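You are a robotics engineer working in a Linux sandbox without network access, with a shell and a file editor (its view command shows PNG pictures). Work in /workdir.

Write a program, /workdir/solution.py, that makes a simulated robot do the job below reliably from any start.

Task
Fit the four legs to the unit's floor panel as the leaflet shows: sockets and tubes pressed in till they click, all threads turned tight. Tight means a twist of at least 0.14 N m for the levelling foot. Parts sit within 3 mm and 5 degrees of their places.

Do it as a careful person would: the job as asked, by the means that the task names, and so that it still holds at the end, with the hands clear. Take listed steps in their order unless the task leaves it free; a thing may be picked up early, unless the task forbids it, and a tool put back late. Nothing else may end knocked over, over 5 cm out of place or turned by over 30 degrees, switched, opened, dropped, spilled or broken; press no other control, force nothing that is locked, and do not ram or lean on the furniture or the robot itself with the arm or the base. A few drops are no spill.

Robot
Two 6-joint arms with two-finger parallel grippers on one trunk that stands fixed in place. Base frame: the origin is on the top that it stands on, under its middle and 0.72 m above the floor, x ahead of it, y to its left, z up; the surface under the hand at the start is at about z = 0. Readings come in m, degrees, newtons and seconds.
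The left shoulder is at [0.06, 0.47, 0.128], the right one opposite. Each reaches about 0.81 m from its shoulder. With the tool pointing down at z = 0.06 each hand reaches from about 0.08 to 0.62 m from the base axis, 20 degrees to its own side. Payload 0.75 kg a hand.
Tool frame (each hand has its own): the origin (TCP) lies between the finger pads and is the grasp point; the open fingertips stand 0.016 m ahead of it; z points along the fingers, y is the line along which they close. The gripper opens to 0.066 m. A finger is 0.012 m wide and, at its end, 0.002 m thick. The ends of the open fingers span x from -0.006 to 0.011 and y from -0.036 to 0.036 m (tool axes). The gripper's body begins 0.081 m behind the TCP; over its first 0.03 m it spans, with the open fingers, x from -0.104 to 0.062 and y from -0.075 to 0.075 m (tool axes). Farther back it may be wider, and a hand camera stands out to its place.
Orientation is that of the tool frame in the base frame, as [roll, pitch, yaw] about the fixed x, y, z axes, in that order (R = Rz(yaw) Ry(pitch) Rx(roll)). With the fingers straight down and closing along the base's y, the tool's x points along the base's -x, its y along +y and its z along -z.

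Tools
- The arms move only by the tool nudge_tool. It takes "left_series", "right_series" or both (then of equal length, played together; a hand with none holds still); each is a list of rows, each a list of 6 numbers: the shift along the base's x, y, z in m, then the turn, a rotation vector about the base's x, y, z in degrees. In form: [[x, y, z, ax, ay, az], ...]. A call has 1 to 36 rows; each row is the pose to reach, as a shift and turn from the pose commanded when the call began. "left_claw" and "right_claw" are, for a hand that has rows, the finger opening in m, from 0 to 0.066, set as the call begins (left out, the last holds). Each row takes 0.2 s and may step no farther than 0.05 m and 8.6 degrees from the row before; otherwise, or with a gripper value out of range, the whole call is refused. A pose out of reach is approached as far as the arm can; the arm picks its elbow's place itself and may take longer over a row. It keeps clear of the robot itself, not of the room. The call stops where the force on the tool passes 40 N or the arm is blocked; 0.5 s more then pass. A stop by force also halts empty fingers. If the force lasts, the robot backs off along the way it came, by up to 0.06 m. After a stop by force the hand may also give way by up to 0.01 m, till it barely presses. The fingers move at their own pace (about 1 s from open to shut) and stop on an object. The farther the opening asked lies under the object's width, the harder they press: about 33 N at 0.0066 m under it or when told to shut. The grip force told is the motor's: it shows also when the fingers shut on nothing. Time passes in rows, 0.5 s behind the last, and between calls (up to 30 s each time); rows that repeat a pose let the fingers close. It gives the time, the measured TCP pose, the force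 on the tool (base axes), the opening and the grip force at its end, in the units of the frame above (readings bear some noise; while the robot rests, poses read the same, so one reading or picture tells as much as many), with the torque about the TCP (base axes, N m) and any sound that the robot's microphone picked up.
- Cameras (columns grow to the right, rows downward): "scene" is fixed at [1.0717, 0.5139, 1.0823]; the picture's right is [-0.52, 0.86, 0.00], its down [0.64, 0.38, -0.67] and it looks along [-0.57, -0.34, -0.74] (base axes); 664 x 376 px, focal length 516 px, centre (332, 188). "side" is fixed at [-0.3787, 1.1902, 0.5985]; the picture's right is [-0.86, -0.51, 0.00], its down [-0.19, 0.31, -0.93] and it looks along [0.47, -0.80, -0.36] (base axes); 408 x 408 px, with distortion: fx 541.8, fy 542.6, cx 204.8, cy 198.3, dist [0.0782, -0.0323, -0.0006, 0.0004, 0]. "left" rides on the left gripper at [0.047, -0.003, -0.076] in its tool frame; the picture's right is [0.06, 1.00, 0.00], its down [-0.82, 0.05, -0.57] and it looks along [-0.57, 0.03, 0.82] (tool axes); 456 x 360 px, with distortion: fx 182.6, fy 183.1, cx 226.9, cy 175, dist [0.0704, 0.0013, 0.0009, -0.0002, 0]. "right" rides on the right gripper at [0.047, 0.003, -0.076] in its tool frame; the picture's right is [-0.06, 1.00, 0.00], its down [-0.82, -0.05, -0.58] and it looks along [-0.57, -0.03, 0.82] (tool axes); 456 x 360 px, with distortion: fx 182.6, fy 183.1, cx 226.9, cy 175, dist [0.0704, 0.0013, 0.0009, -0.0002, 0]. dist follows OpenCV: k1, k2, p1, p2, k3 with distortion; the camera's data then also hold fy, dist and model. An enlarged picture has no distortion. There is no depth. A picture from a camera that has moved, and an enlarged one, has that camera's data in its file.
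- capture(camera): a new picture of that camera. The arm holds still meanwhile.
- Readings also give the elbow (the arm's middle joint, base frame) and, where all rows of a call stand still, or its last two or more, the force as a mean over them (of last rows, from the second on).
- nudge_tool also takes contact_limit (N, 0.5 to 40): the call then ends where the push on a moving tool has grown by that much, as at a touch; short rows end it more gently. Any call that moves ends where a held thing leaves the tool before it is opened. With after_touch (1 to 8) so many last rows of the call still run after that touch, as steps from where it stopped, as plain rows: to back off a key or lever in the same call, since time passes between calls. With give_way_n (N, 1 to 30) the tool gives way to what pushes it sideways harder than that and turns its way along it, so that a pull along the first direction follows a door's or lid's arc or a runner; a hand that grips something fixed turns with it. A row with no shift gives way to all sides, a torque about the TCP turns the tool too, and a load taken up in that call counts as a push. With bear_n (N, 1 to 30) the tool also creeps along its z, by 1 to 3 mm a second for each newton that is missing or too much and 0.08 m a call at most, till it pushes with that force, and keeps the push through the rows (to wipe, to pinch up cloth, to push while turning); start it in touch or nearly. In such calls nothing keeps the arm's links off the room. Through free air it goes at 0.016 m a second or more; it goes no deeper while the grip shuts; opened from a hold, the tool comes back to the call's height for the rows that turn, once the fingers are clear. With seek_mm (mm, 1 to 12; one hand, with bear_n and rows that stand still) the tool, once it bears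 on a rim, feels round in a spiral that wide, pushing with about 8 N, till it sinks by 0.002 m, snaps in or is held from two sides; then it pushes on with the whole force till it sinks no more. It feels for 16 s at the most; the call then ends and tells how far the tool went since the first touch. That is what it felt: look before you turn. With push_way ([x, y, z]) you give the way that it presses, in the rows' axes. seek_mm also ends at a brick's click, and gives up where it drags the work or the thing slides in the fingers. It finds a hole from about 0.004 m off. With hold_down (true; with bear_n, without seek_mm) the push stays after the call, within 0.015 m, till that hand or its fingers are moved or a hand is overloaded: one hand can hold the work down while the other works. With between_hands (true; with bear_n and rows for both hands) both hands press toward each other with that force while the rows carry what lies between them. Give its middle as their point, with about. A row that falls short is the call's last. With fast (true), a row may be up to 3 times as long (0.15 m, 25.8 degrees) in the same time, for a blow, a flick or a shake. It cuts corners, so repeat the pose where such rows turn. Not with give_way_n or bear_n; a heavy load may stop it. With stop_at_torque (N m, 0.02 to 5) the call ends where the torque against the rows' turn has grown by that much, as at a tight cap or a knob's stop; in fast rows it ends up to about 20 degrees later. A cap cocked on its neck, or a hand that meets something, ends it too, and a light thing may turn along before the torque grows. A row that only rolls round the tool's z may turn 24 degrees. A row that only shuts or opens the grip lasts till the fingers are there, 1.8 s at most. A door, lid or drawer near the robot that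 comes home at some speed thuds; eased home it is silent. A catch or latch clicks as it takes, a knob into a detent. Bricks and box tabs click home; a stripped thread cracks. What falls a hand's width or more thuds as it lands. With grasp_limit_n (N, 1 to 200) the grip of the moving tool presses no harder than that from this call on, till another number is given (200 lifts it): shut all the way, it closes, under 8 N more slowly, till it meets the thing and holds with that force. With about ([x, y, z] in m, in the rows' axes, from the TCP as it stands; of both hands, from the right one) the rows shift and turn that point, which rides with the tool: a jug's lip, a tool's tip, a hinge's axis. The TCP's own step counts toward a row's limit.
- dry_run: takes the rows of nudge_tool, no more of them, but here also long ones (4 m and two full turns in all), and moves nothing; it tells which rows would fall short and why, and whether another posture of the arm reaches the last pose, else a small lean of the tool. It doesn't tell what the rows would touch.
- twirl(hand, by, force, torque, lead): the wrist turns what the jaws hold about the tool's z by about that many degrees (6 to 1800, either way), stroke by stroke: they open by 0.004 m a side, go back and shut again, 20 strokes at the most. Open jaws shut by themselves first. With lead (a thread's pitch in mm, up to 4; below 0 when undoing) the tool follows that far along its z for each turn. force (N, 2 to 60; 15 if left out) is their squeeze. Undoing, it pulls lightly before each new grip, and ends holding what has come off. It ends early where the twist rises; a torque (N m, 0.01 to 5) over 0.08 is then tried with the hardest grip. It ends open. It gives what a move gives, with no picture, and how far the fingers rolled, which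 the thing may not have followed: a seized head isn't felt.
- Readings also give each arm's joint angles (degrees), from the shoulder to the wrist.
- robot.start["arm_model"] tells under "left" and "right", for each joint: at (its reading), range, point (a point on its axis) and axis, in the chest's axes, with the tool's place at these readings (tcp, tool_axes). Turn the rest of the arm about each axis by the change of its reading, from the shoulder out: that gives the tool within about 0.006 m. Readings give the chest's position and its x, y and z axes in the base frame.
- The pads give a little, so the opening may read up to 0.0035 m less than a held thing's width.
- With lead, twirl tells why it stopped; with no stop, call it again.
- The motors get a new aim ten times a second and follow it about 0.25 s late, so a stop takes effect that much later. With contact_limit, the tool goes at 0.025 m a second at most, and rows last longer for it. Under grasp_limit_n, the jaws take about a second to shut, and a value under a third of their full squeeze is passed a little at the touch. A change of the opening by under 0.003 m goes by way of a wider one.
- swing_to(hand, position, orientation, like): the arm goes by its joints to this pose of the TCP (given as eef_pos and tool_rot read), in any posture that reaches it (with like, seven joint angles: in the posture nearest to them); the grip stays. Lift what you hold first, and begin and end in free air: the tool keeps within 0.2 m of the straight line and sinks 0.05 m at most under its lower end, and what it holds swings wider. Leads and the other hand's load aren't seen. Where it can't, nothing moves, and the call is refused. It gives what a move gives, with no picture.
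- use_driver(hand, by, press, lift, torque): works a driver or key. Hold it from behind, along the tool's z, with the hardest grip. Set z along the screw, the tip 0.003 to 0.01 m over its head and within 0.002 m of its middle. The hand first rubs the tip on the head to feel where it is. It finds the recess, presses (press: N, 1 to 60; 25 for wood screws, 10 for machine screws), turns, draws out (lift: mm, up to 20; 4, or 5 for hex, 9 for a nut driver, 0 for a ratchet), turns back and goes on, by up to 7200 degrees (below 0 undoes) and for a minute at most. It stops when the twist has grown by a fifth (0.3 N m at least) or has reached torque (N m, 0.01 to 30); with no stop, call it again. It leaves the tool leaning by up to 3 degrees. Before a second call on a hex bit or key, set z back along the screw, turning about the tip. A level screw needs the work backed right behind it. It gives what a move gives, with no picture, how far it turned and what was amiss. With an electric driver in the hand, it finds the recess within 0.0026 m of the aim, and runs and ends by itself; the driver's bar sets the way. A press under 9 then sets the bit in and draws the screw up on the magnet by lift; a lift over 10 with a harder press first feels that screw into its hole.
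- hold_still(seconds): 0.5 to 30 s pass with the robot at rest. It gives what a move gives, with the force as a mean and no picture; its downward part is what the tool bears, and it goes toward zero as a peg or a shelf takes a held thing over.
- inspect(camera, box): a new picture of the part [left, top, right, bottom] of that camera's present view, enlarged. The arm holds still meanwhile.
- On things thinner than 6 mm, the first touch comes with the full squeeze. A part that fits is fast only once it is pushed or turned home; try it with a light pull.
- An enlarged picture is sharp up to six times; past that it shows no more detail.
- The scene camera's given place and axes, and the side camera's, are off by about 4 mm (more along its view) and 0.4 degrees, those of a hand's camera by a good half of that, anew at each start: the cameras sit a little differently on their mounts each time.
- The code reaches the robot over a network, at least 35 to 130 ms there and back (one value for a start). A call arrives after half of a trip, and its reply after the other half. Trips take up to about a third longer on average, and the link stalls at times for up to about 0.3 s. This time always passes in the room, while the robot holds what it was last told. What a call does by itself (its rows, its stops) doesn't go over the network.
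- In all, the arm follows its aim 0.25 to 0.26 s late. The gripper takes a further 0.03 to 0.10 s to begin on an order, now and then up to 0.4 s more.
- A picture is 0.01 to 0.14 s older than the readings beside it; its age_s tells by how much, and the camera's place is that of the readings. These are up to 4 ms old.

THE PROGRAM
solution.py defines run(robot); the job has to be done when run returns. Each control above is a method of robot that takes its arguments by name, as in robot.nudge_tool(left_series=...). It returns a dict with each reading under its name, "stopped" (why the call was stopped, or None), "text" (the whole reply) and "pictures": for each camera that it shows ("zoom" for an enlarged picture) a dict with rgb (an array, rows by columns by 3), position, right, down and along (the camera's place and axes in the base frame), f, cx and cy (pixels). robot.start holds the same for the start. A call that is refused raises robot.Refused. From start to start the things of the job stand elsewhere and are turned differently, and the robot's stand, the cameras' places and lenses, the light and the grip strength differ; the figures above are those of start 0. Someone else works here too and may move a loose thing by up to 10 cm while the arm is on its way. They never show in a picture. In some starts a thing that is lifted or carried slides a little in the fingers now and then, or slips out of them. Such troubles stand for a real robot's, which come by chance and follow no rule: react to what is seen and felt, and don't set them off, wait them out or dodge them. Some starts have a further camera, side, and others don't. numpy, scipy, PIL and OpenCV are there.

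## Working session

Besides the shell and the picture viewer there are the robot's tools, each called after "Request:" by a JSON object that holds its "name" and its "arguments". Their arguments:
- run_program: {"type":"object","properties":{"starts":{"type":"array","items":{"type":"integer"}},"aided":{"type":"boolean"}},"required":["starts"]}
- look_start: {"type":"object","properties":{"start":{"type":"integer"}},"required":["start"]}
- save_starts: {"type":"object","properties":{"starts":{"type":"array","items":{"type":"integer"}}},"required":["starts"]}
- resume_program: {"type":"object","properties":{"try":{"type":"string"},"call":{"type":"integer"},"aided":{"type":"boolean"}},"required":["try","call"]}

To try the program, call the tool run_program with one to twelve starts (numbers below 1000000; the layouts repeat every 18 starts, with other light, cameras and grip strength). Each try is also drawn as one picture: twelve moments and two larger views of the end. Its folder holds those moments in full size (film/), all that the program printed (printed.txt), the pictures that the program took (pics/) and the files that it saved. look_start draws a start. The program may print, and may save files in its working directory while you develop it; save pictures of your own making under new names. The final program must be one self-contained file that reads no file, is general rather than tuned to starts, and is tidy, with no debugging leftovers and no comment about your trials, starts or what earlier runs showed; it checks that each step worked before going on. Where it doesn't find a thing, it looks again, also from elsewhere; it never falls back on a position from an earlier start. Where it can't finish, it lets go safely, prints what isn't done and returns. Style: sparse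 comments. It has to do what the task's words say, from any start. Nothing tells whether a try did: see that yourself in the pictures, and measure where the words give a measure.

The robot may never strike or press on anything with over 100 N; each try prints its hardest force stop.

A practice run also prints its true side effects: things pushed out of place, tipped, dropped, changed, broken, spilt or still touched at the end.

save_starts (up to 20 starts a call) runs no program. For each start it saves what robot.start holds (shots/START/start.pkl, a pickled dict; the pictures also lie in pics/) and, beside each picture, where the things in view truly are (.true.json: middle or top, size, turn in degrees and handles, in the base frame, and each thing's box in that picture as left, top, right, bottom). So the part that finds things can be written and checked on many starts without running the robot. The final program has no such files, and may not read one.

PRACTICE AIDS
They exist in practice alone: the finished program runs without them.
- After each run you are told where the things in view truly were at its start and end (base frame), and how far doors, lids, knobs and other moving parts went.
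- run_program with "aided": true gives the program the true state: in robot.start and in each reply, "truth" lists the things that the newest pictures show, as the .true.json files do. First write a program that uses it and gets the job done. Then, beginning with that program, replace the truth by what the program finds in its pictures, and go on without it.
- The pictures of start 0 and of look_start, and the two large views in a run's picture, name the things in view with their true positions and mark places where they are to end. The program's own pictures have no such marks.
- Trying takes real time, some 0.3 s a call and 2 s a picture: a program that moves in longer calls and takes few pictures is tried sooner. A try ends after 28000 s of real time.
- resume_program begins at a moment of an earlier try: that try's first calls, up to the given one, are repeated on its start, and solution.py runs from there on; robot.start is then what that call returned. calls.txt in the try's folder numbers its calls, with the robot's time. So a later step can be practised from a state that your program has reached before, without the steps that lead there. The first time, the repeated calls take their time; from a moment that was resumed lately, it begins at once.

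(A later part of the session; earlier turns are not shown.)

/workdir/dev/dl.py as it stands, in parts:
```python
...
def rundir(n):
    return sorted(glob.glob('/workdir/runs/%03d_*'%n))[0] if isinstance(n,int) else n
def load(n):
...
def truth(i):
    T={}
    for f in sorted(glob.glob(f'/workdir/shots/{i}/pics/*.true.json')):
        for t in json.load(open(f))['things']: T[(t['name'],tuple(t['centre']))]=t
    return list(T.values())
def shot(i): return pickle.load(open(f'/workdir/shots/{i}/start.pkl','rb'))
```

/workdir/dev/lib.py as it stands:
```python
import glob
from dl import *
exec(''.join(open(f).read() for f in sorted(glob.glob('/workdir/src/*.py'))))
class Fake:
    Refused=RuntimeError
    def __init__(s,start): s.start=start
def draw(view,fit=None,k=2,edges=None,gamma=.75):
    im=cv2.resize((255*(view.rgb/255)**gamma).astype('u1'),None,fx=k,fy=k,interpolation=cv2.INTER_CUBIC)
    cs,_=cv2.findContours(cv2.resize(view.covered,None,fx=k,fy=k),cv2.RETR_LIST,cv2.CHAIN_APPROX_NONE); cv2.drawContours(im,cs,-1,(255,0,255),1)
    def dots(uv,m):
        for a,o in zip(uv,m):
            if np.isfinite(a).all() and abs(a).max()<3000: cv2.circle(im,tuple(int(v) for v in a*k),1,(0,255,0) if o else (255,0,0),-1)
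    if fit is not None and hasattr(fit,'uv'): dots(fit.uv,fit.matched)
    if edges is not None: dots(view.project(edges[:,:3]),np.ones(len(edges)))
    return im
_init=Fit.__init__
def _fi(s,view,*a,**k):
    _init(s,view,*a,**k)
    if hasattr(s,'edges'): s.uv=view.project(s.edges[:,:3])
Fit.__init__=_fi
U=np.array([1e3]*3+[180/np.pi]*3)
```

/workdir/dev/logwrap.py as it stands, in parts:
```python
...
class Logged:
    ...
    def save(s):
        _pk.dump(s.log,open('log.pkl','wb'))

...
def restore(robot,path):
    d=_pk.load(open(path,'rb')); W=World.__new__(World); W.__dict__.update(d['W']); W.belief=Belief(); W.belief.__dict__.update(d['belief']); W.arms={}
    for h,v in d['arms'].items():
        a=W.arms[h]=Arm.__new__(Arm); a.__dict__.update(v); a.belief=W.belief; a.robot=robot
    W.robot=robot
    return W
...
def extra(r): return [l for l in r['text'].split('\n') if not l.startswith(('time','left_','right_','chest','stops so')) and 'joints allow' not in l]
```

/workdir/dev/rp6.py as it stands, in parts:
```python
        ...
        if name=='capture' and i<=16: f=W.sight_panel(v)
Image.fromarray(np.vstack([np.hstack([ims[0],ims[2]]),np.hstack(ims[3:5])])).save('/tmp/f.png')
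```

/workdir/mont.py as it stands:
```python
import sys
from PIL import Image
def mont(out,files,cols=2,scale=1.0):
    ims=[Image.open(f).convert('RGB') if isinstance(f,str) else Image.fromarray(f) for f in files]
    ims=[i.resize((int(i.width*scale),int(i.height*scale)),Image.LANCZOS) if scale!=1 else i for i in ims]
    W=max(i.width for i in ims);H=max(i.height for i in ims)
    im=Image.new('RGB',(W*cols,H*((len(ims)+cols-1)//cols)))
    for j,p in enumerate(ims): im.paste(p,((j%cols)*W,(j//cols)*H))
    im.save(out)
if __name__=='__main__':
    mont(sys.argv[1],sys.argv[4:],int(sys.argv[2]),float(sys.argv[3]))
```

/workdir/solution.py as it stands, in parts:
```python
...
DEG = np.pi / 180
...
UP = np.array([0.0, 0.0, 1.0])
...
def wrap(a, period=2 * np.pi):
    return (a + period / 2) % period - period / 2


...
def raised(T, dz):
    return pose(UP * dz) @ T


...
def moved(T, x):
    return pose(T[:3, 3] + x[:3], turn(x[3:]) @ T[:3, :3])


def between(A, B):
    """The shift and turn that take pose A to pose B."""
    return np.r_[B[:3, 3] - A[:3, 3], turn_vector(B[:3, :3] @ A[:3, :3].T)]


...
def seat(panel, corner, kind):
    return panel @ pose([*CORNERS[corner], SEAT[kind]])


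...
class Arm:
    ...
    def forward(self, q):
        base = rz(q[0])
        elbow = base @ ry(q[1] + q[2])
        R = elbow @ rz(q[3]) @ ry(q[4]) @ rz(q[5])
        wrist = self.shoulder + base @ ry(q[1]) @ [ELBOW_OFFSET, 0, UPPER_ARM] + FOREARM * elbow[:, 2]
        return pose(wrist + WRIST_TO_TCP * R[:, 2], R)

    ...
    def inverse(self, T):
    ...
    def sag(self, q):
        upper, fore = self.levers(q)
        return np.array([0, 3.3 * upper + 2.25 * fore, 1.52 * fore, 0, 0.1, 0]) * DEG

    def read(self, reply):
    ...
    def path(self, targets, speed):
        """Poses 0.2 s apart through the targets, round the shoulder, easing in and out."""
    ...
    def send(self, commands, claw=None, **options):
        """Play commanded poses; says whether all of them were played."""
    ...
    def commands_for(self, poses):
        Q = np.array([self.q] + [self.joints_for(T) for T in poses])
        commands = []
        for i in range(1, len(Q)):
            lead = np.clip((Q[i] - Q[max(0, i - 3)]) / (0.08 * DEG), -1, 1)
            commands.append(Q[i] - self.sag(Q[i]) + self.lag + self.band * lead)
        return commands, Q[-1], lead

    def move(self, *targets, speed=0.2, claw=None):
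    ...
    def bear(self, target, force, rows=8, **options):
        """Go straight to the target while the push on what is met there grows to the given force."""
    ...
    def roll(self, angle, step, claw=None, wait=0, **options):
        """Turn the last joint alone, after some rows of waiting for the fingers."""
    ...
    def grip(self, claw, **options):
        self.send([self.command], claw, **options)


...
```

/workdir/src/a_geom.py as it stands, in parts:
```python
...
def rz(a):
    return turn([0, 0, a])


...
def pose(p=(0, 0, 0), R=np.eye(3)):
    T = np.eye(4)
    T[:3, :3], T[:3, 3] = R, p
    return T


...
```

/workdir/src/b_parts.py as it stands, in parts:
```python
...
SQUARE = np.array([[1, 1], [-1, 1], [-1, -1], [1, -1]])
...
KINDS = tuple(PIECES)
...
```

```bash
cd /workdir && cut -c1-330 $(ls -d runs/* | tail -1)/printed.txt | head -70
```

```text
64 set 86.5 [ 1.17 -0.79 46.55] [ 1.02 -0.79] q5 -16.9 cmd-q 0.00 [ 0.4 -0.6  7.9] [0.11 0.12 0.  ] 0.0535 27.6 []
65 open 88.5 [ 1.18 -0.28 46.65] [ 0.95 -0.58] q5 -16.9 cmd-q 0.00 [-1.6  2.6 -1.2] [-0.11  0.02 -0.01] 0.0659 0.2 []
     [([0.235, 0.13, 0.028], 180.0, 0), ([0.235, 0.131, 0.07], 177.0, 0), ([0.235, 0.131, 0.125], -1.0, 0)]
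67 round 93.5 [-1.43  0.69 50.78] [ 0.01 -0.07] q5 -148.8 cmd-q -0.66 [-3.5  4.7 -2.1] [-0.07 -0.08 -0.07] 0.0659 0.0 []
68 centre 94.7 [ 0.55  0.49 46.97] [0.02 0.02] q5 -149.4 cmd-q -0.26 [0.3 0.  2.3] [ 0.06  0.07 -0.09] 0.0659 0.0 []
["left joints allow a turn about the tool's z of: [320.0, -20.0]"]
69 shut 96.2 [ 0.75  0.59 45.67] [-0.08  0.12] q5 -149.3 cmd-q -0.32 [-2.3  1.6  3.2] [-0.04 -0.04 -0.06] 0.054 10.2 []
70 turn 102.6 [ 0.95  0.39 43.37] [-0.04  0.28] q5 149.5 cmd-q 0.86 [ 0.2 -0.7  0. ] [0.02 0.07 0.12] 0.054 10.0 []
     [([0.236, 0.13, 0.028], 180.0, 0), ([0.236, 0.131, 0.07], 177.0, 0), ([0.236, 0.131, 0.122], 60.0, 0)]
72 back 107.1 [ 1.17  1.7  42.68] [-0.05  0.62] q5 -149.1 cmd-q -0.55 [-0.8  1.2  0.3] [ 0.03  0.08 -0.08] 0.0659 0.0 []
73 centre 108.3 [-0.58 -1.41 44.76] [ 0.19 -0.6 ] q5 -149.6 cmd-q 0.05 [ 4.6 -6.8  0.9] [ 0.1   0.   -0.03] 0.0659 0.1 []
CHECKPOINT stroke 73
74 shut 110.0 [-0.28 -1.22 44.87] [ 0.29 -0.61] q5 -149.7 cmd-q 0.07 [ 4.4 -7.   0.2] [ 0.12  0.02 -0.02] 0.0535 10.5 []
75 turn 116.5 [-1.36  0.19 43.57] [ 0.08 -0.27] q5 149.9 cmd-q 0.51 [ 0.2 -2.2 -0.2] [-0.1  -0.17  0.1 ] 0.0535 10.7 []
     [([0.233, 0.13, 0.029], -180.0, 1), ([0.232, 0.131, 0.07], 178.0, 1), ([0.232, 0.131, 0.12], 121.0, 1)]
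77 back 121.0 [-1.46  0.49 44.17] [ 0.1  -0.19] q5 -149.1 cmd-q -0.47 [ 0.6 -1.6 -1.5] [ 0.05  0.07 -0.08] 0.0659 0.2 []
78 centre 122.2 [ 0.02 -1.73 40.78] [0.13 0.2 ] q5 -149.5 cmd-q 0.09 [-3.7  5.8 -0.9] [-0.05  0.02 -0.05] 0.0659 0.0 []
CHECKPOINT stroke 78
79 shut 123.9 [ 0.1  -2.91 40.64] [-0.19 -0.08] q5 -149.5 cmd-q 0.02 [-4.4  6.6  0. ] [-0.16 -0.15  0.11] 0.0532 10.7 []
80 turn 128.7 [ 2.02 -1.42 40.06] [0.04 0.23] q5 149.9 cmd-q 0.66 [ 0.  -1.4  1.2] [ 0.26 -0.11  0.05] 0.0532 10.9 []
     [([0.236, 0.131, 0.03], 180.0, 1), ([0.235, 0.131, 0.071], 177.0, 1), ([0.234, 0.13, 0.119], -179.0, 1)]
82 back 133.3 [ 2.   -2.02 40.05] [0.   0.03] q5 -148.4 cmd-q -1.01 [-1.6  2.6 -0.9] [-0.04 -0.11 -0.09] 0.0659 0.1 []
83 centre 134.6 [ 0.43  0.29 39.66] [-0.08  0.12] q5 -149.3 cmd-q -0.08 [ 4.2 -7.  -0.1] [0.15 0.02 0.08] 0.0659 0.1 []
CHECKPOINT stroke 83
84 shut 136.2 [-0.36  0.49 39.87] [0.02 0.21] q5 -149.3 cmd-q -0.08 [ 4.2 -5.1  0.5] [ 0.12 -0.04 -0.02] 0.0537 10.7 []
85 turn 144.3 [-1.16  1.78 38.59] [0.2  0.12] q5 150.0 cmd-q 0.64 [ 3.9 -5.6  1.1] [ 0.3  -0.02  0.15] 0.0537 10.1 []
     [([0.236, 0.131, 0.03], 180.0, 1), ([0.235, 0.131, 0.071], 177.0, 1), ([0.234, 0.132, 0.116], -118.0, 1)]
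87 back 149.5 [-1.57  1.28 38.88] [0.1  0.02] q5 -148.4 cmd-q -0.90 [ 1.7 -2.8 -0.5] [-0.1  -0.09 -0.09] 0.0659 0.1 []
88 centre 150.8 [ 0.6  -0.21 36.85] [-0.01 -0.29] q5 -149.0 cmd-q -0.28 [-4.3  5.4 -0.6] [-0.03 -0.1  -0.09] 0.0659 0.0 []
CHECKPOINT stroke 88
89 shut 152.2 [ 0.4  -0.21 36.65] [-0.1  -0.09] q5 -149.3 cmd-q -0.04 [-1.9  2.8  0. ] [-0.04  0.14 -0.05] 0.054 10.9 []
90 turn 158.6 [ 3.9   1.09 34.95] [-0.05  0.1 ] q5 90.8 cmd-q 59.91 [0.1 1.7 0.1] [-0.12 -0.04 -0.31] 0.054 10.0 ['stopped in row 18 (left hand): the torque grew by the amount asked; the commanded pose is now the measured one']
     [([0.236, 0.131, 0.03], 180.0, 1), ([0.236, 0.13, 0.071], 177.0, 1), ([0.235, 0.129, 0.114], 0.0, 1)]
CHECKPOINT stopped 91
92 still 160.5 [ 3.91  1.18 34.97] [0.13 0.18] q5 90.1 cmd-q 60.57 [0.1 1.9 0.1] [-0.15 -0.06 -0.24] 0.0535 11.3 []
93 zero row 161.3 [ 3.91  1.08 34.97] [0.13 0.18] q5 90.1 cmd-q 60.58 [ 0.4  0.5 -0.1] [-0.2  -0.05 -0.23] 0.0535 10.4 []
94 zero rows 163.0 [ 3.81  1.08 34.97] [0.08 0.27] q5 90.1 cmd-q 60.59 [0.8 1.2 0.1] [-0.17 -0.05 -0.18] 0.0535 10.5 []
```

```bash
cd /workdir && tail -3 runs/008_start17/calls.txt; cat > dev/e6.py <<'E'
def main(robot):
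    W=restore(robot,'/workdir/runs/008_start17/ck_91.pkl'); robot.n=94
    a=W.arms['left']; corner=2; a.read(robot.start)
    a.command=a.forward(a.q-a.sag(a.q)+a.lag); print(a.lag/DEG,a.band/DEG)
    goal=lambda:seat(W.panel,corner,'foot')
    def show(tag,pic=False):
        print(robot.n,tag,a.reply['time'],(a.T[:3,3]-goal()[:3,3])*1e3,a.T[:2,2]/DEG,'q5 %.1f cmd-q %.2f'%(a.q[5]/DEG,wrap(a.inverse(a.command)[5]-a.q[5])/DEG),a.force,a.torque,a.gap,a.reply['left_finger_force'],extra(a.reply))
        if pic:
            r=robot.capture(camera='left'); print('    ',[(t['centre'],t['yaw'],t['tilt']) for t in r['truth'] if norm(np.array(t['centre'][:2])-goal()[:2,3])<.05])
    a.grip(0,grasp_limit_n=200); show('grip')
    for F in(8,14,20,24):
        a.bear(a.T,-UP*F,rows=2); show('press %d'%F,F>15)
    a.bear(a.T,-UP*2,rows=2); show('ease')
    for k in range(10):
        a.roll((.5 if k<6 else 1.5)*DEG,DEG); show('wind',k%3==2)
    a.roll(15*DEG,DEG); show('wind',1)
    a.grip(.066); show('open',1)
    try:
        a.read(robot.nudge_tool(left_series=[[0,0,.0005*i,*(a.command[:3,2]*-20*i)] for i in(1,2,3)])); show('roll+shift')
    except robot.Refused as e: print('refused',e)
    a.command=None
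    a.move(raised(a.T,.05))
    T=a.T; rng=np.random.default_rng(0)
    for k in range(12):
        G=moved(T,np.r_[rng.normal(size=3)*(.01 if k%3==0 else .0015),0,0,0]); T0=a.T
        cs,q,lead=a.commands_for(a.path([G],.1)); cs+=[cs[-1]]*2+[q-a.sag(q)+a.lag]
        a.send([a.forward(c) for c in cs]); e=between(G,a.T)*U; eq=(a.q-q)/DEG*lead
        a.read(robot.hold_still(seconds=6)); print(between(T0,G)[:3]*1e3,'err',e[:3],'later',between(G,a.T)[:3]*1e3,eq,(a.q-q)/DEG)
        T=G
def run(robot):
    robot=Logged(robot)
    try: main(robot)
    finally: robot.save()
E
cat src/*.py dev/logwrap.py dev/e6.py > solution.py; python3 -c "import solution"
```

```text
92 160.5 s hold_still
93 161.3 s nudge_tool
94 163.0 s nudge_tool
```

Request:
{"name": "resume_program", "arguments": {"try": "008_start17", "call": 94, "aided": true}}

```text
start 17: the program ran to its end; ended at 291 s after 52 calls; force stops 0; side effects: none; picture: runs/009_start17/film.png
truly, at the start (base frame, m): unit floor panel middle [0.315, -0.01, 0.009], turned -90.0 degrees; leg socket middle [0.387, 0.296, 0.02], turned -161.0 degrees; leg tube middle [0.496, 0.375, 0.045], turned -131.0 degrees; levelling foot middle [0.17, 0.256, 0.018], turned -18.0 degrees; leg socket middle [0.313, -0.364, 0.02], turned -73.0 degrees; leg tube middle [0.457, -0.284, 0.045], turned -69.0 degrees; levelling foot middle [0.216, -0.374, 0.018], turned -76.0 degrees; leg socket middle [0.395, 0.403, 0.02], turned 108.0 degrees; leg tube middle [0.265, 0.417, 0.045], turned 60.0 degrees; levelling foot middle [0.285, 0.267, 0.018], turned 47.0 degrees; leg socket middle [0.17, -0.281, 0.02], turned 94.0 degrees; leg tube middle [0.42, -0.387, 0.045], turned -111.0 degrees; levelling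 foot middle [0.291, -0.274, 0.018], turned 40.0 degrees; leaflet middle [0.616, -0.062, 0.092], turned -91.0 degrees; spoon rest middle [0.327, -0.488, 0.025], turned 0.0 degrees; spoon rest middle [0.419, -0.488, 0.025], turned 0.0 degrees
truly, at the end (base frame, m): unit floor panel middle [0.309, -0.012, 0.009], turned -93.0 degrees; leg socket middle [0.237, 0.133, 0.028], turned 177.0 degrees; leg tube middle [0.236, 0.132, 0.069], turned 174.0 degrees; levelling foot middle [0.236, 0.132, 0.113], turned -4.0 degrees; leg socket middle [0.313, -0.364, 0.02], turned -73.0 degrees; leg tube middle [0.457, -0.284, 0.045], turned -69.0 degrees; levelling foot middle [0.216, -0.374, 0.018], turned -76.0 degrees; leg socket middle [0.395, 0.403, 0.02], turned 108.0 degrees; leg tube middle [0.265, 0.417, 0.045], turned 60.0 degrees; levelling foot middle [0.285, 0.267, 0.018], turned 47.0 degrees; leg socket middle [0.17, -0.281, 0.02], turned 94.0 degrees; leg tube middle [0.42, -0.387, 0.045], turned -111.0 degrees; levelling foot middle [0.291, -0.274, 0.018], turned 40.0 degrees; spoon rest middle [0.327, -0.488, 0.025], turned 0.0 degrees; spoon rest middle [0.235, -0.488, 0.025], turned 0.0 degrees; cross divider middle [0.315, -0.56, 0.027], turned 0.0 degrees
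0.13, 0.069], 177.0, 0), ([0.237, 0.13, 0.113], -2.0, 0)]
115 wind 181.7 [ 6.18  2.17 31.67] [ 0.37 -0.14] q5 95.6 cmd-q 3.33 [-0.9  0.6  4.8] [-0.34 -0.02  1.15] 0.0521 24.1 []
116 wind 185.4 [10.38  3.68 31.27] [ 0.45 -0.25] q5 110.6 cmd-q 3.37 [ 2.6 -2.3  7. ] [-0.29  0.11  1.34] 0.051 27.9 []
     [([0.237, 0.133, 0.028], 177.0, 0), ([0.236, 0.132, 0.069], 174.0, 0), ([0.236, 0.132, 0.113], -4.0, 1)]
118 open 186.6 [ 4.7   3.26 28.88] [0.24 0.47] q5 113.3 cmd-q 0.69 [ 0.1 -0.1  2.8] [-0.09 -0.05  0.07] 0.0659 0.1 []
     [([0.237, 0.133, 0.028], 177.0, 0), ([0.236, 0.132, 0.069], 174.0, 0), ([0.236, 0.132, 0.113], -4.0, 0)]
120 roll+shift 188.0 [ 4.4   3.47 28.18] [0.16 0.5 ] q5 53.9 cmd-q 60.05 [0.7 0.2 1.7] [-0.08 -0.01 -0.04] 0.0659 0.0 []
[ 1.26 -1.32  6.4 ] err [ 0.16  1.84 -0.  ] later [0.05 0.54 0.59] [ 0.1  -0.01 -0.02 -0.    0.41  0.06] [ 0.06  0.05 -0.17 -0.03  0.35  0.03]
[ 0.11 -1.34 -0.05] err [0.69 0.83 0.06] later [0.59 0.73 0.16] [-0.1  -0.04 -0.04  0.03 -0.06 -0.04] [ 0.05 -0.09  0.08  0.15 -0.02 -0.01]
[ 1.37  0.69 -1.22] err [ 0.33  1.02 -0.99] later [ 0.44  1.02 -0.69] [ 0.07 -0.04  0.27 -0.09  0.14  0.03] [ 0.09 -0.06  0.22  0.09 -0.08  0.04]
[-13.09  -7.25   1.1 ] err [ 1.26 -0.71  0.9 ] later [ 1.26 -0.41  0.6 ] [-0.1  -0.    0.21 -0.05 -0.08 -0.06] [ 0.12 -0.01 -0.1   0.05 -0.15  0.08]
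[-4.75  0.08 -2.47] err [ 0.65 -0.09 -0.73] later [ 0.75  0.11 -0.53] [-0.08 -0.05  0.07 -0.    0.18 -0.06] [ 0.11  0.02  0.07  0.   -0.15  0.09]
[-1.85 -0.92  0.06] err [ 1.04 -0.08 -0.06] later [ 0.95  0.22 -0.26] [-0.14 -0.01 -0.04  0.   -0.21 -0.13] [ 0.15 -0.08  0.15 -0.01 -0.27  0.13]
[ 3.17 10.21 -1.03] err [ 0.7   0.15 -1.36] later [ 0.8   0.15 -1.06] [ 0.14 -0.11  0.12 -0.02  0.18  0.15] [ 0.16  0.02  0.18 -0.08 -0.29  0.08]
[ 1.25 -1.15  1.58] err [-0.04  1.25 -0.37] later [-0.04  0.85  0.12] [-0.01 -0.04 -0.13  0.19  0.15  0.14] [ 0.04 -0.07  0.07  0.02  0.12  0.23]
[ 1.4  -0.71 -1.24] err [-0.61  0.11 -1.07] later [-0.41 -0.09 -0.57] [-0.1   0.13 -0.01 -0.01 -0.09  0.  ] [-0.07  0.08  0.01  0.02  0.03 -0.08]
[-8.8  -4.48  2.77] err [-0.11 -0.25  0.23] later [-0.01 -0.05  0.13] [-0.   -0.04  0.09  0.03  0.07  0.01] [ 0.03  0.02 -0.05 -0.06  0.05  0.02]
[-1.51 -0.26 -0.37] err [ 0.31  0.24 -0.61] later [ 0.41  0.24 -0.31] [ 0.02 -0.04  0.07  0.12  0.05  0.06] [-0.   -0.05  0.13  0.14 -0.16 -0.04]
[0.4  0.08 0.85] err [ 0.1   0.02 -0.95] later [ 0.1  -0.07 -0.65] [-0.06 -0.01 -0.21 -0.14 -0.27 -0.1 ] [-0.02 -0.05  0.19  0.06 -0.28 -0.05]
```

```bash
cd /workdir && cut -c1-330 $(ls -d runs/* | tail -1)/printed.txt | head -32
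```

```text
[0.04 0.06 0.05 0.12 0.06 0.15] [0.27 0.59 0.43 0.17 0.15 0.32]
95 grip 164.3 [ 3.61  1.18 35.07] [0.08 0.27] q5 90.1 cmd-q 0.15 [1.4 0.6 0.3] [-0.04 -0.1  -0.25] 0.0529 27.1 []
96 press 8 165.8 [ 3.61  1.28 34.57] [0.13 0.18] q5 90.1 cmd-q 0.14 [ 0.9  0.3 11.7] [-0.12 -0.12 -0.28] 0.0529 26.9 []
97 press 14 167.2 [ 3.5   1.37 33.77] [0.17 0.09] q5 90.1 cmd-q 0.15 [ 2.7 -1.6 18.6] [ 0.15  0.12 -0.24] 0.0529 26.4 []
98 press 20 168.7 [ 5.01  2.15 33.2 ] [0.53 0.27] q5 89.9 cmd-q 0.33 [ 2.6 -1.4 26. ] [ 0.13  0.12 -0.15] 0.0529 26.6 []
     [([0.237, 0.131, 0.028], 180.0, 0), ([0.237, 0.131, 0.069], 177.0, 0), ([0.237, 0.13, 0.112], 0.0, 0)]
100 press 24 170.3 [ 5.01  2.55 32.2 ] [0.53 0.27] q5 89.8 cmd-q 0.21 [ 0.3  2.3 26.6] [-0.12 -0.05 -0.02] 0.0529 26.8 []
     [([0.237, 0.131, 0.028], 180.0, 0), ([0.237, 0.131, 0.069], 177.0, 0), ([0.237, 0.131, 0.112], 0.0, 0)]
102 ease 171.9 [ 4.91  2.55 32.3 ] [0.53 0.27] q5 89.6 cmd-q 0.35 [0.2 1.8 7.5] [-0.03  0.01 -0.22] 0.0529 26.5 []
103 wind 172.8 [ 5.01  2.67 32.29] [0.35 0.18] q5 90.0 cmd-q 0.46 [0.4 1.2 7.5] [ 0.18 -0.07  0.1 ] 0.0529 26.4 []
104 wind 173.7 [ 4.91  2.67 32.29] [0.35 0.18] q5 90.0 cmd-q 0.97 [0. 1. 7.] [-0.06  0.01  0.1 ] 0.0529 26.8 []
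105 wind 174.5 [ 4.91  2.56 32.29] [0.35 0.18] q5 90.1 cmd-q 1.38 [-0.9  0.5  7.8] [-0.04 -0.03  0.32] 0.0529 26.9 []
     [([0.237, 0.131, 0.028], 180.0, 0), ([0.237, 0.131, 0.069], 177.0, 0), ([0.237, 0.131, 0.112], 0.0, 0)]
107 wind 175.5 [ 5.01  2.56 32.29] [0.34 0.19] q5 90.6 cmd-q 1.37 [-0.7 -0.2  6.5] [ 0.02 -0.05  0.35] 0.0529 26.8 []
108 wind 176.3 [ 5.01  2.57 32.28] [0.34 0.2 ] q5 91.0 cmd-q 1.47 [-0.8  0.2  6.8] [ 0.03 -0.04  0.36] 0.0529 26.7 []
109 wind 177.2 [ 5.01  2.57 32.28] [0.34 0.2 ] q5 91.1 cmd-q 1.87 [-1.3  2.   7.1] [-0.04 -0.08  0.6 ] 0.0529 26.5 []
     [([0.237, 0.131, 0.028], 180.0, 0), ([0.237, 0.131, 0.069], 177.0, 0), ([0.237, 0.131, 0.112], -1.0, 0)]
111 wind 178.4 [ 5.2   2.58 32.27] [0.15 0.13] q5 92.2 cmd-q 2.27 [-1.5  0.6  5.6] [-0.04 -0.06  0.85] 0.0529 27.1 []
112 wind 179.4 [ 5.78  1.87 31.97] [ 0.3  -0.21] q5 93.7 cmd-q 2.22 [-1.8  2.2  5. ] [-0.36 -0.26  0.81] 0.0524 24.9 []
113 wind 180.5 [ 5.78  1.97 31.77] [ 0.29 -0.19] q5 94.5 cmd-q 2.91 [-1.  -0.9  4.4] [-0.16  0.03  1.01] 0.0521 24.1 []
     [([0.237, 0.131, 0.028], 179.0, 0), ([0.237, 0.13, 0.069], 177.0, 0), ([0.237, 0.13, 0.113], -2.0, 0)]
115 wind 181.7 [ 6.18  2.17 31.67] [ 0.37 -0.14] q5 95.6 cmd-q 3.33 [-0.9  0.6  4.8] [-0.34 -0.02  1.15] 0.0521 24.1 []
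116 wind 185.4 [10.38  3.68 31.27] [ 0.45 -0.25] q5 110.6 cmd-q 3.37 [ 2.6 -2.3  7. ] [-0.29  0.11  1.34] 0.051 27.9 []
     [([0.237, 0.133, 0.028], 177.0, 0), ([0.236, 0.132, 0.069], 174.0, 0), ([0.236, 0.132, 0.113], -4.0, 1)]
118 open 186.6 [ 4.7   3.26 28.88] [0.24 0.47] q5 113.3 cmd-q 0.69 [ 0.1 -0.1  2.8] [-0.09 -0.05  0.07] 0.0659 0.1 []
     [([0.237, 0.133, 0.028], 177.0, 0), ([0.236, 0.132, 0.069], 174.0, 0), ([0.236, 0.132, 0.113], -4.0, 0)]
120 roll+shift 188.0 [ 4.4   3.47 28.18] [0.16 0.5 ] q5 53.9 cmd-q 60.05 [0.7 0.2 1.7] [-0.08 -0.01 -0.04] 0.0659 0.0 []
[ 1.26 -1.32  6.4 ] err [ 0.16  1.84 -0.  ] later [0.05 0.54 0.59] [ 0.1  -0.01 -0.02 -0.    0.41  0.06] [ 0.06  0.05 -0.17 -0.03  0.35  0.03]
[ 0.11 -1.34 -0.05] err [0.69 0.83 0.06] later [0.59 0.73 0.16] [-0.1  -0.04 -0.04  0.03 -0.06 -0.04] [ 0.05 -0.09  0.08  0.15 -0.02 -0.01]
[ 1.37  0.69 -1.22] err [ 0.33  1.02 -0.99] later [ 0.44  1.02 -0.69] [ 0.07 -0.04  0.27 -0.09  0.14  0.03] [ 0.09 -0.06  0.22  0.09 -0.08  0.04]
[-13.09  -7.25   1.1 ] err [ 1.26 -0.71  0.9 ] later [ 1.26 -0.41  0.6 ] [-0.1  -0.    0.21 -0.05 -0.08 -0.06] [ 0.12 -0.01 -0.1   0.05 -0.15  0.08]
[-4.75  0.08 -2.47] err [ 0.65 -0.09 -0.73] later [ 0.75  0.11 -0.53] [-0.08 -0.05  0.07 -0.    0.18 -0.06] [ 0.11  0.02  0.07  0.   -0.15  0.09]
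```

```bash
cd /workdir/dev && cat > lay.py <<'E'
from lib import *
S=np.array([[.06,.47],[.06,-.47]])
ims=[]
for i in range(18):
    T=truth(i); pan=[t for t in T if 'panel' in t['name']][0]; P=pose([*pan['centre'][:2],0],rz(pan['yaw']*DEG))
    r=lambda p:'%.2f/%.2f'%tuple(norm(S-p[:2],axis=1))
    print(i,'corners',' '.join(r(seat(P,c,'socket')[:3,3]) for c in range(4)),' | '.join(k[0]+' '+' '.join(r(np.array(t['centre'])) for t in T if k in t['name']) for k in KINDS).replace('0.','.'))
    im=np.full((330,500,3),255,'u1'); px=lambda p:(int(250-p[1]*370),int(300-p[0]*370))
    for s in S:
        cv2.circle(im,px(s),int(.565*370),(200,200,200),1); cv2.circle(im,px(s),int(.06*370),(0,0,0),1)
    for t in T:
        c=np.array(t['centre']); R=rz(t['yaw']*DEG)
        col={'leg socket':(0,80,255),'leg tube':(0,0,0),'levelling foot':(0,160,0),'leaflet':(255,0,0)}.get(t['name'],(150,100,0))
        cv2.polylines(im,[np.array([px(c+R@[*(s*t['size'][:2]/2),0]) for s in SQUARE])],True,col,2 if 'le' in t['name'] else 1)
    for c in range(4): cv2.circle(im,px(seat(P,c,'socket')[:3,3]),4,(0,0,0),-1)
    cv2.putText(im,str(i),(5,20),0,.7,(0,0,0),2); cv2.rectangle(im,(0,0),(499,329),(0,0,0)); ims.append(im)
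ims+=[ims[0]*0]*2
Image.fromarray(np.vstack([np.hstack(ims[k:k+4]) for k in range(0,20,4)])).save('/tmp/f.png')
E
python3 lay.py
```

```text
0 corners 0.50/0.66 0.38/0.57 0.54/0.41 0.63/0.53 s .26/.74 .91/.39 .18/.89 .68/.27 | t .44/.87 .87/.48 .26/.98 .71/.37 | f .46/.96 .83/.35 .26/.68 .84/.22
1 corners 0.67/0.52 0.48/0.76 0.35/0.70 0.59/0.43 s .19/.75 .84/.32 .14/.89 .75/.20 | t .30/.98 .79/.41 .22/.80 .96/.45 | f .40/.85 .71/.36 .27/.85 .53/.43
2 corners 0.65/0.51 0.44/0.74 0.33/0.69 0.59/0.42 s .41/.98 .56/.39 .26/.80 .93/.58 | t .32/.85 .68/.36 .21/.76 .72/.25 | f .31/.95 .44/.50 .20/.88 .85/.23
3 corners 0.70/0.46 0.48/0.69 0.38/0.63 0.63/0.37 s .24/.90 .92/.25 .26/.78 .81/.26 | t .35/.79 1.02/.46 .41/.84 .77/.18 | f .22/.75 .88/.41 .57/.92 .78/.40
4 corners 0.39/0.82 0.15/0.80 0.30/0.65 0.46/0.67 s .15/.98 .47/.47 .27/1.08 .62/.61 | t .22/.95 .57/.39 .39/1.14 .60/.52 | f .31/.95 .49/.52 .15/1.07 .66/.44
5 corners 0.53/0.68 0.38/0.58 0.53/0.42 0.65/0.55 s .29/.70 .86/.31 .50/.95 .90/.42 | t .35/1.02 .80/.18 .23/.97 .67/.40 | f .27/.86 .78/.48 .37/.84 .79/.27
6 corners 0.46/0.69 0.34/0.61 0.50/0.45 0.59/0.56 s .42/.89 .65/.35 .15/.87 .90/.37 | t .24/.87 .73/.34 .33/.84 .68/.43 | f .23/.77 .81/.16 .48/1.02 .84/.44
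7 corners 0.31/0.66 0.58/0.39 0.64/0.45 0.41/0.70 s .34/.89 .74/.48 .19/.77 .75/.29 | t .45/.83 .87/.55 .53/.69 .85/.38 | f .23/.84 .85/.23 .43/.95 .71/.25
8 corners 0.47/0.47 0.59/0.58 0.47/0.71 0.32/0.63 s .43/.86 .77/.27 .14/.82 .76/.40 | t .26/.76 .83/.17 .44/1.01 .85/.50 | f .35/.78 .65/.31 .26/.85 .64/.38
9 corners 0.48/0.49 0.54/0.67 0.41/0.78 0.32/0.63 s .23/.84 .66/.28 .17/.97 .88/.50 | t .16/.81 .70/.44 .12/1.03 .72/.53 | f .33/.88 .63/.39 .39/1.02 .61/.35
10 corners 0.69/0.51 0.48/0.73 0.37/0.66 0.63/0.41 s .51/.96 .86/.48 .23/.96 .46/.49 | t .33/.77 .84/.35 .24/.72 .97/.44 | f .14/.82 .78/.27 .31/.64 .86/.21
11 corners 0.70/0.50 0.47/0.71 0.38/0.63 0.65/0.38 s .28/.77 1.01/.49 .16/.84 .80/.15 | t .30/.66 .79/.44 .37/.87 .89/.45 | f .50/.87 .85/.27 .24/.87 .78/.36
12 corners 0.70/0.52 0.48/0.73 0.37/0.66 0.63/0.41 s .18/.77 .60/.34 .22/.94 .81/.21 | t .53/1.02 .91/.54 .31/1.00 .83/.32 | f .41/.89 .31/.64 .32/.83 .73/.34
13 corners 0.37/0.66 0.63/0.40 0.69/0.51 0.47/0.72 s .26/.85 .71/.27 .37/.57 .76/.38 | t .19/.79 .43/.52 .36/.81 .91/.51 | f .38/1.01 .86/.22 .15/.80 .87/.38
14 corners 0.74/0.49 0.51/0.69 0.42/0.61 0.68/0.37 s .23/.74 .85/.36 .13/.83 .96/.39 | t .48/.81 .77/.24 .32/.72 .92/.17 | f .35/.81 .94/.49 .34/.94 .76/.18
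15 corners 0.66/0.50 0.44/0.73 0.34/0.67 0.60/0.41 s .44/.98 .68/.31 .24/.90 .83/.19 | t .35/.84 .89/.50 .56/.69 .83/.40 | f .20/.74 .57/.37 .27/.80 .97/.56
16 corners 0.67/0.50 0.46/0.74 0.35/0.68 0.60/0.42 s .37/.90 .79/.46 .24/.72 .81/.34 | t .46/.98 .89/.53 .38/.81 .90/.40 | f .29/.99 .75/.23 .22/.84 .85/.18
17 corners 0.70/0.46 0.48/0.69 0.38/0.62 0.64/0.36 s .37/.83 .87/.27 .34/.94 .76/.22 | t .45/.95 .85/.44 .21/.91 .93/.37 | f .24/.73 .86/.18 .30/.77 .78/.30
```

View /tmp/f.png

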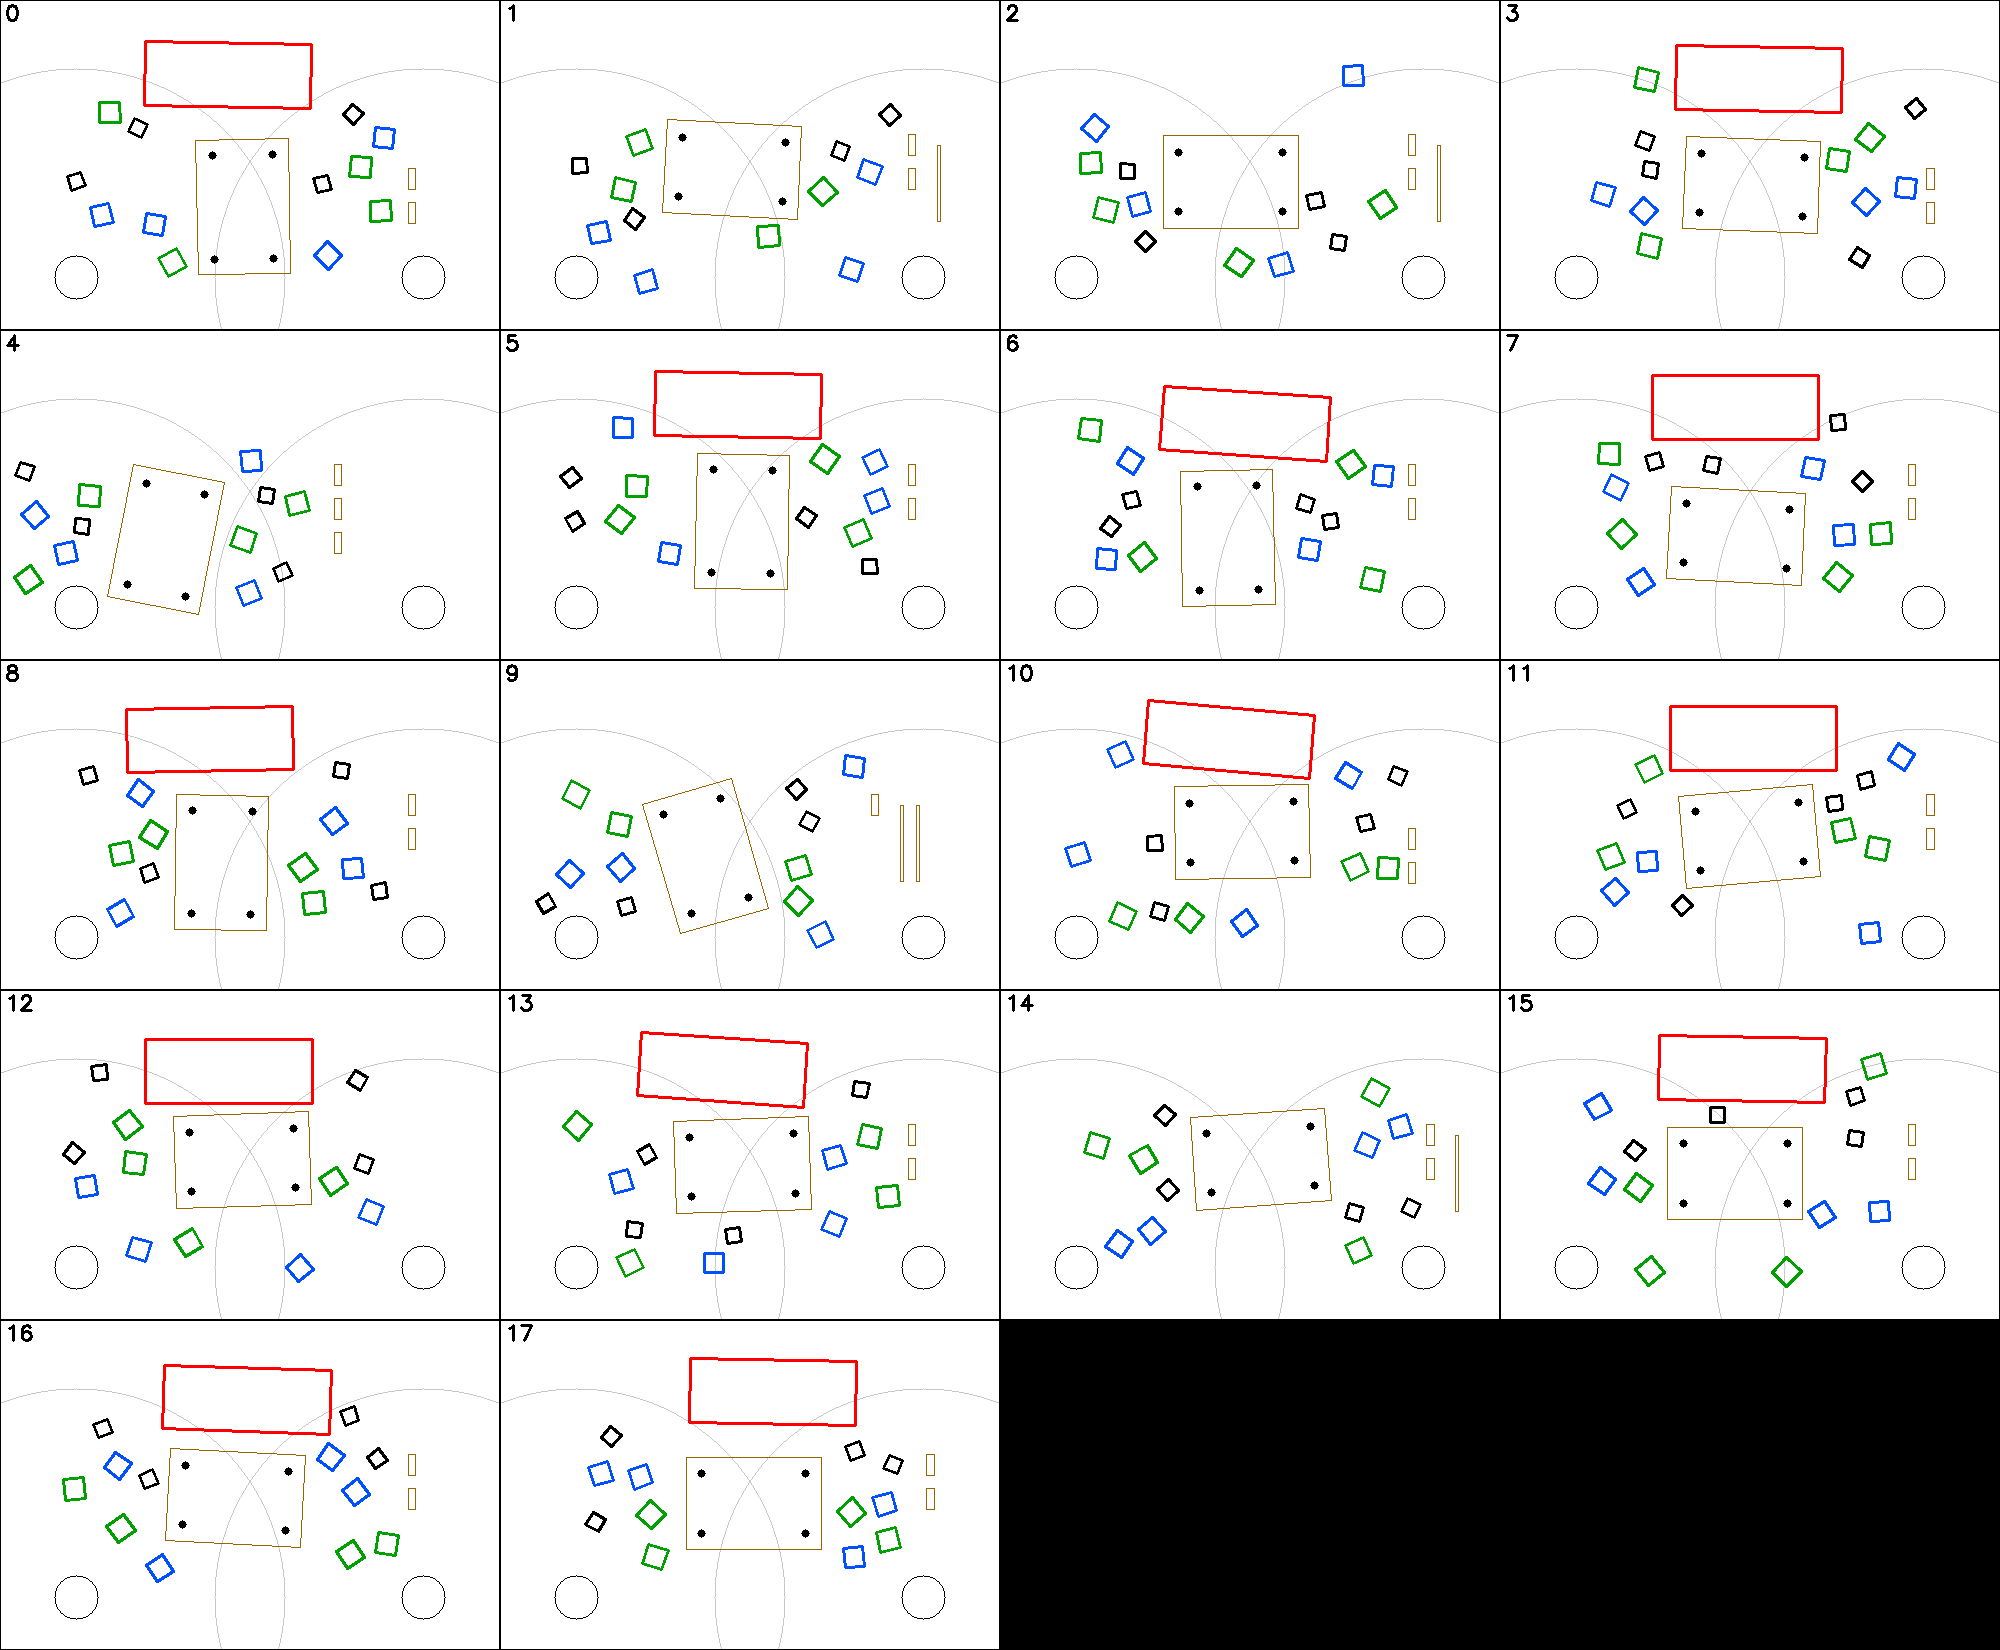

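```bash
cd /workdir; stat -c '%y %n' runs/004_start*/pics/000_left.png runs/004_start*/printed.txt runs/004_start*/log.pkl; python3 - <<'E'
import sys; sys.path.insert(0,'dev')
from dl import *
for d in('runs/004_start17','runs/004_start3',7):
    L=pickle.load(open(rundir(d)+'/log.pkl','rb')); print(d,sum(r.get('wall',0) for _,_,r in L),len(L))
L=pickle.load(open(rundir(7)+'/log.pkl','rb'))
print([(n[:4],len(kw.get('left_series',[])),round(r.get('wall',0),1)) for n,kw,r in L])
for i in range(18):
    s=shot(i); print(i,s['left_eef_pos'],s['right_eef_pos'],s['left_tool_rot'],list(s['pictures']))
mont([f'shots/{i}/pics/000_left.png' for i in range(18)],'/tmp/m1.png',5,.85) if 0 else None
E
python3 mont.py /tmp/m1.png 5 0.85 $(for i in $(seq 0 17); do ls shots/$i/pics/*left.png; done)
```

```text
1970-01-01 00:00:00.000000000 +0000 runs/004_start17/pics/000_left.png
1970-01-01 00:00:00.000000000 +0000 runs/004_start3/pics/000_left.png
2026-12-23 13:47:18.030912869 +0000 runs/004_start17/printed.txt
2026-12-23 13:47:20.394891182 +0000 runs/004_start3/printed.txt
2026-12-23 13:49:07.056295954 +0000 runs/004_start17/log.pkl
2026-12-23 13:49:02.324295728 +0000 runs/004_start3/log.pkl
runs/004_start17 111.94758605957031 95
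runs/004_start3 105.90257263183594 95
7 504.59558153152466 80
[('star', 0, 0), ('swin', 0, 1.4), ('nudg', 0, 3.2), ('swin', 0, 0.9), ('nudg', 7, 2.7), ('capt', 0, 1.0), ('nudg', 16, 3.4), ('capt', 0, 1.9), ('nudg', 9, 2.5), ('capt', 0, 1.4), ('nudg', 4, 1.7), ('nudg', 11, 3.1), ('insp', 0, 2.0), ('nudg', 4, 1.6), ('nudg', 1, 2.4), ('nudg', 16, 6.1), ('capt', 0, 1.7), ('insp', 0, 1.9), ('nudg', 4, 2.5), ('nudg', 3, 2.3), ('capt', 0, 1.4), ('nudg', 5, 3.5), ('nudg', 5, 4.4), ('nudg', 5, 3.5), ('nudg', 5, 3.5), ('capt', 0, 1.2), ('insp', 0, 3.6), ('nudg', 5, 3.7), ('nudg', 1, 3.6), ('nudg', 4, 1.6), ('capt', 0, 2.4), ('insp', 0, 0.9), ('nudg', 17, 4.0), ('insp', 0, 1.2), ('nudg', 7, 2.2), ('nudg', 1, 2.4), ('nudg', 18, 6.7), ('capt', 0, 2.2), ('insp', 0, 2.0), ('nudg', 4, 2.3), ('nudg', 3, 1.9), ('capt', 0, 1.2), ('nudg', 5, 2.7), ('nudg', 5, 3.9), ('nudg', 5, 3.3), ('nudg', 5, 3.4), ('nudg', 5, 3.8), ('capt', 0, 1.9), ('insp', 0, 1.3), ('nudg', 5, 3.8), ('nudg', 1, 4.1), ('nudg', 4, 1.4), ('capt', 0, 1.7), ('insp', 0, 0.8), ('nudg', 10, 2.9), ('insp', 0, 0.9), ('nudg', 4, 1.4), ('nudg', 1, 2.5), ('nudg', 11, 5.2), ('capt', 0, 1.1), ('insp', 0, 1.6), ('nudg', 4, 2.4), ('nudg', 3, 1.9), ('capt', 0, 1.6), ('nudg', 5, 3.7), ('nudg', 5, 3.4), ('nudg', 5, 3.7), ('capt', 0, 1.8), ('insp', 0, 1.3), ('twir', 0, 79.5), ('capt', 0, 2.0), ('twir', 0, 82.9), ('capt', 0, 2.1), ('twir', 0, 90.5), ('capt', 0, 1.9), ('twir', 0, 69.3), ('capt', 0, 1.7), ('swin', 0, 1.1), ('nudg', 1, 1.1), ('nudg', 4, 1.8)]
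0 [0.3203, 0.1495, 0.2334] [0.3196, -0.1487, 0.2498] [179.0, -0.8, 179.9] ['scene', 'right', 'left', 'side']
1 [0.3201, 0.2697, 0.254] [0.3952, -0.4701, 0.246] [179.3, -0.9, 179.9] ['scene', 'right', 'left', 'side']
2 [0.3083, 0.342, 0.2734] [0.3949, -0.4695, 0.2022] [179.4, -0.9, 179.9] ['scene', 'right', 'left', 'side']
3 [0.3778, 0.1774, 0.2108] [0.3294, -0.1262, 0.2577] [179.1, -1.0, 179.7] ['scene', 'right', 'left', 'side']
4 [0.3251, 0.3834, 0.3352] [0.2871, 0.0042, 0.2104] [179.7, -0.9, -179.9] ['scene', 'right', 'left', 'side']
5 [0.3631, 0.2064, 0.2124] [0.3381, -0.097, 0.2111] [179.2, -1.0, 179.8] ['scene', 'right', 'left', 'side']
6 [0.3, 0.1875, 0.2459] [0.3435, -0.0703, 0.2106] [179.1, -0.7, 179.9] ['scene', 'right', 'left', 'side']
7 [0.3008, 0.1874, 0.279] [0.3344, -0.1099, 0.2118] [179.1, -0.7, 179.9] ['scene', 'right', 'left', 'side']
8 [0.2979, 0.2943, 0.3402] [0.3463, -0.0638, 0.2105] [179.5, -0.9, -180.0] ['scene', 'right', 'left', 'side']
9 [0.3636, 0.3506, 0.2539] [0.3947, -0.4691, 0.2019] [179.6, -1.0, -180.0] ['scene', 'right', 'left', 'side']
10 [0.3429, 0.0817, 0.2105] [0.321, -0.1479, 0.242] [178.9, -0.6, 179.7] ['scene', 'right', 'left', 'side']
11 [0.3755, 0.1815, 0.2112] [0.3358, -0.1027, 0.2105] [179.2, -0.9, 179.8] ['scene', 'right', 'left', 'side']
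12 [0.3067, 0.2858, 0.3294] [0.2861, -0.0061, 0.2094] [179.3, -0.9, -180.0] ['scene', 'right', 'left', 'side']
13 [0.3154, 0.161, 0.2776] [0.3295, -0.1242, 0.212] [179.2, -0.8, 179.9] ['scene', 'right', 'left', 'side']
14 [0.3245, 0.1397, 0.2115] [0.3947, -0.4695, 0.2056] [179.1, -0.8, 179.8] ['scene', 'right', 'left', 'side']
15 [0.3017, 0.1848, 0.2561] [0.3419, -0.0799, 0.2099] [179.1, -0.8, 179.8] ['scene', 'right', 'left', 'side']
16 [0.2976, 0.191, 0.2521] [0.3418, -0.0801, 0.2108] [179.1, -0.8, 179.7] ['scene', 'right', 'left', 'side']
17 [0.328, 0.1317, 0.2611] [0.3643, -0.2027, 0.2113] [179.0, -0.8, 179.7] ['scene', 'right', 'left', 'side']
```

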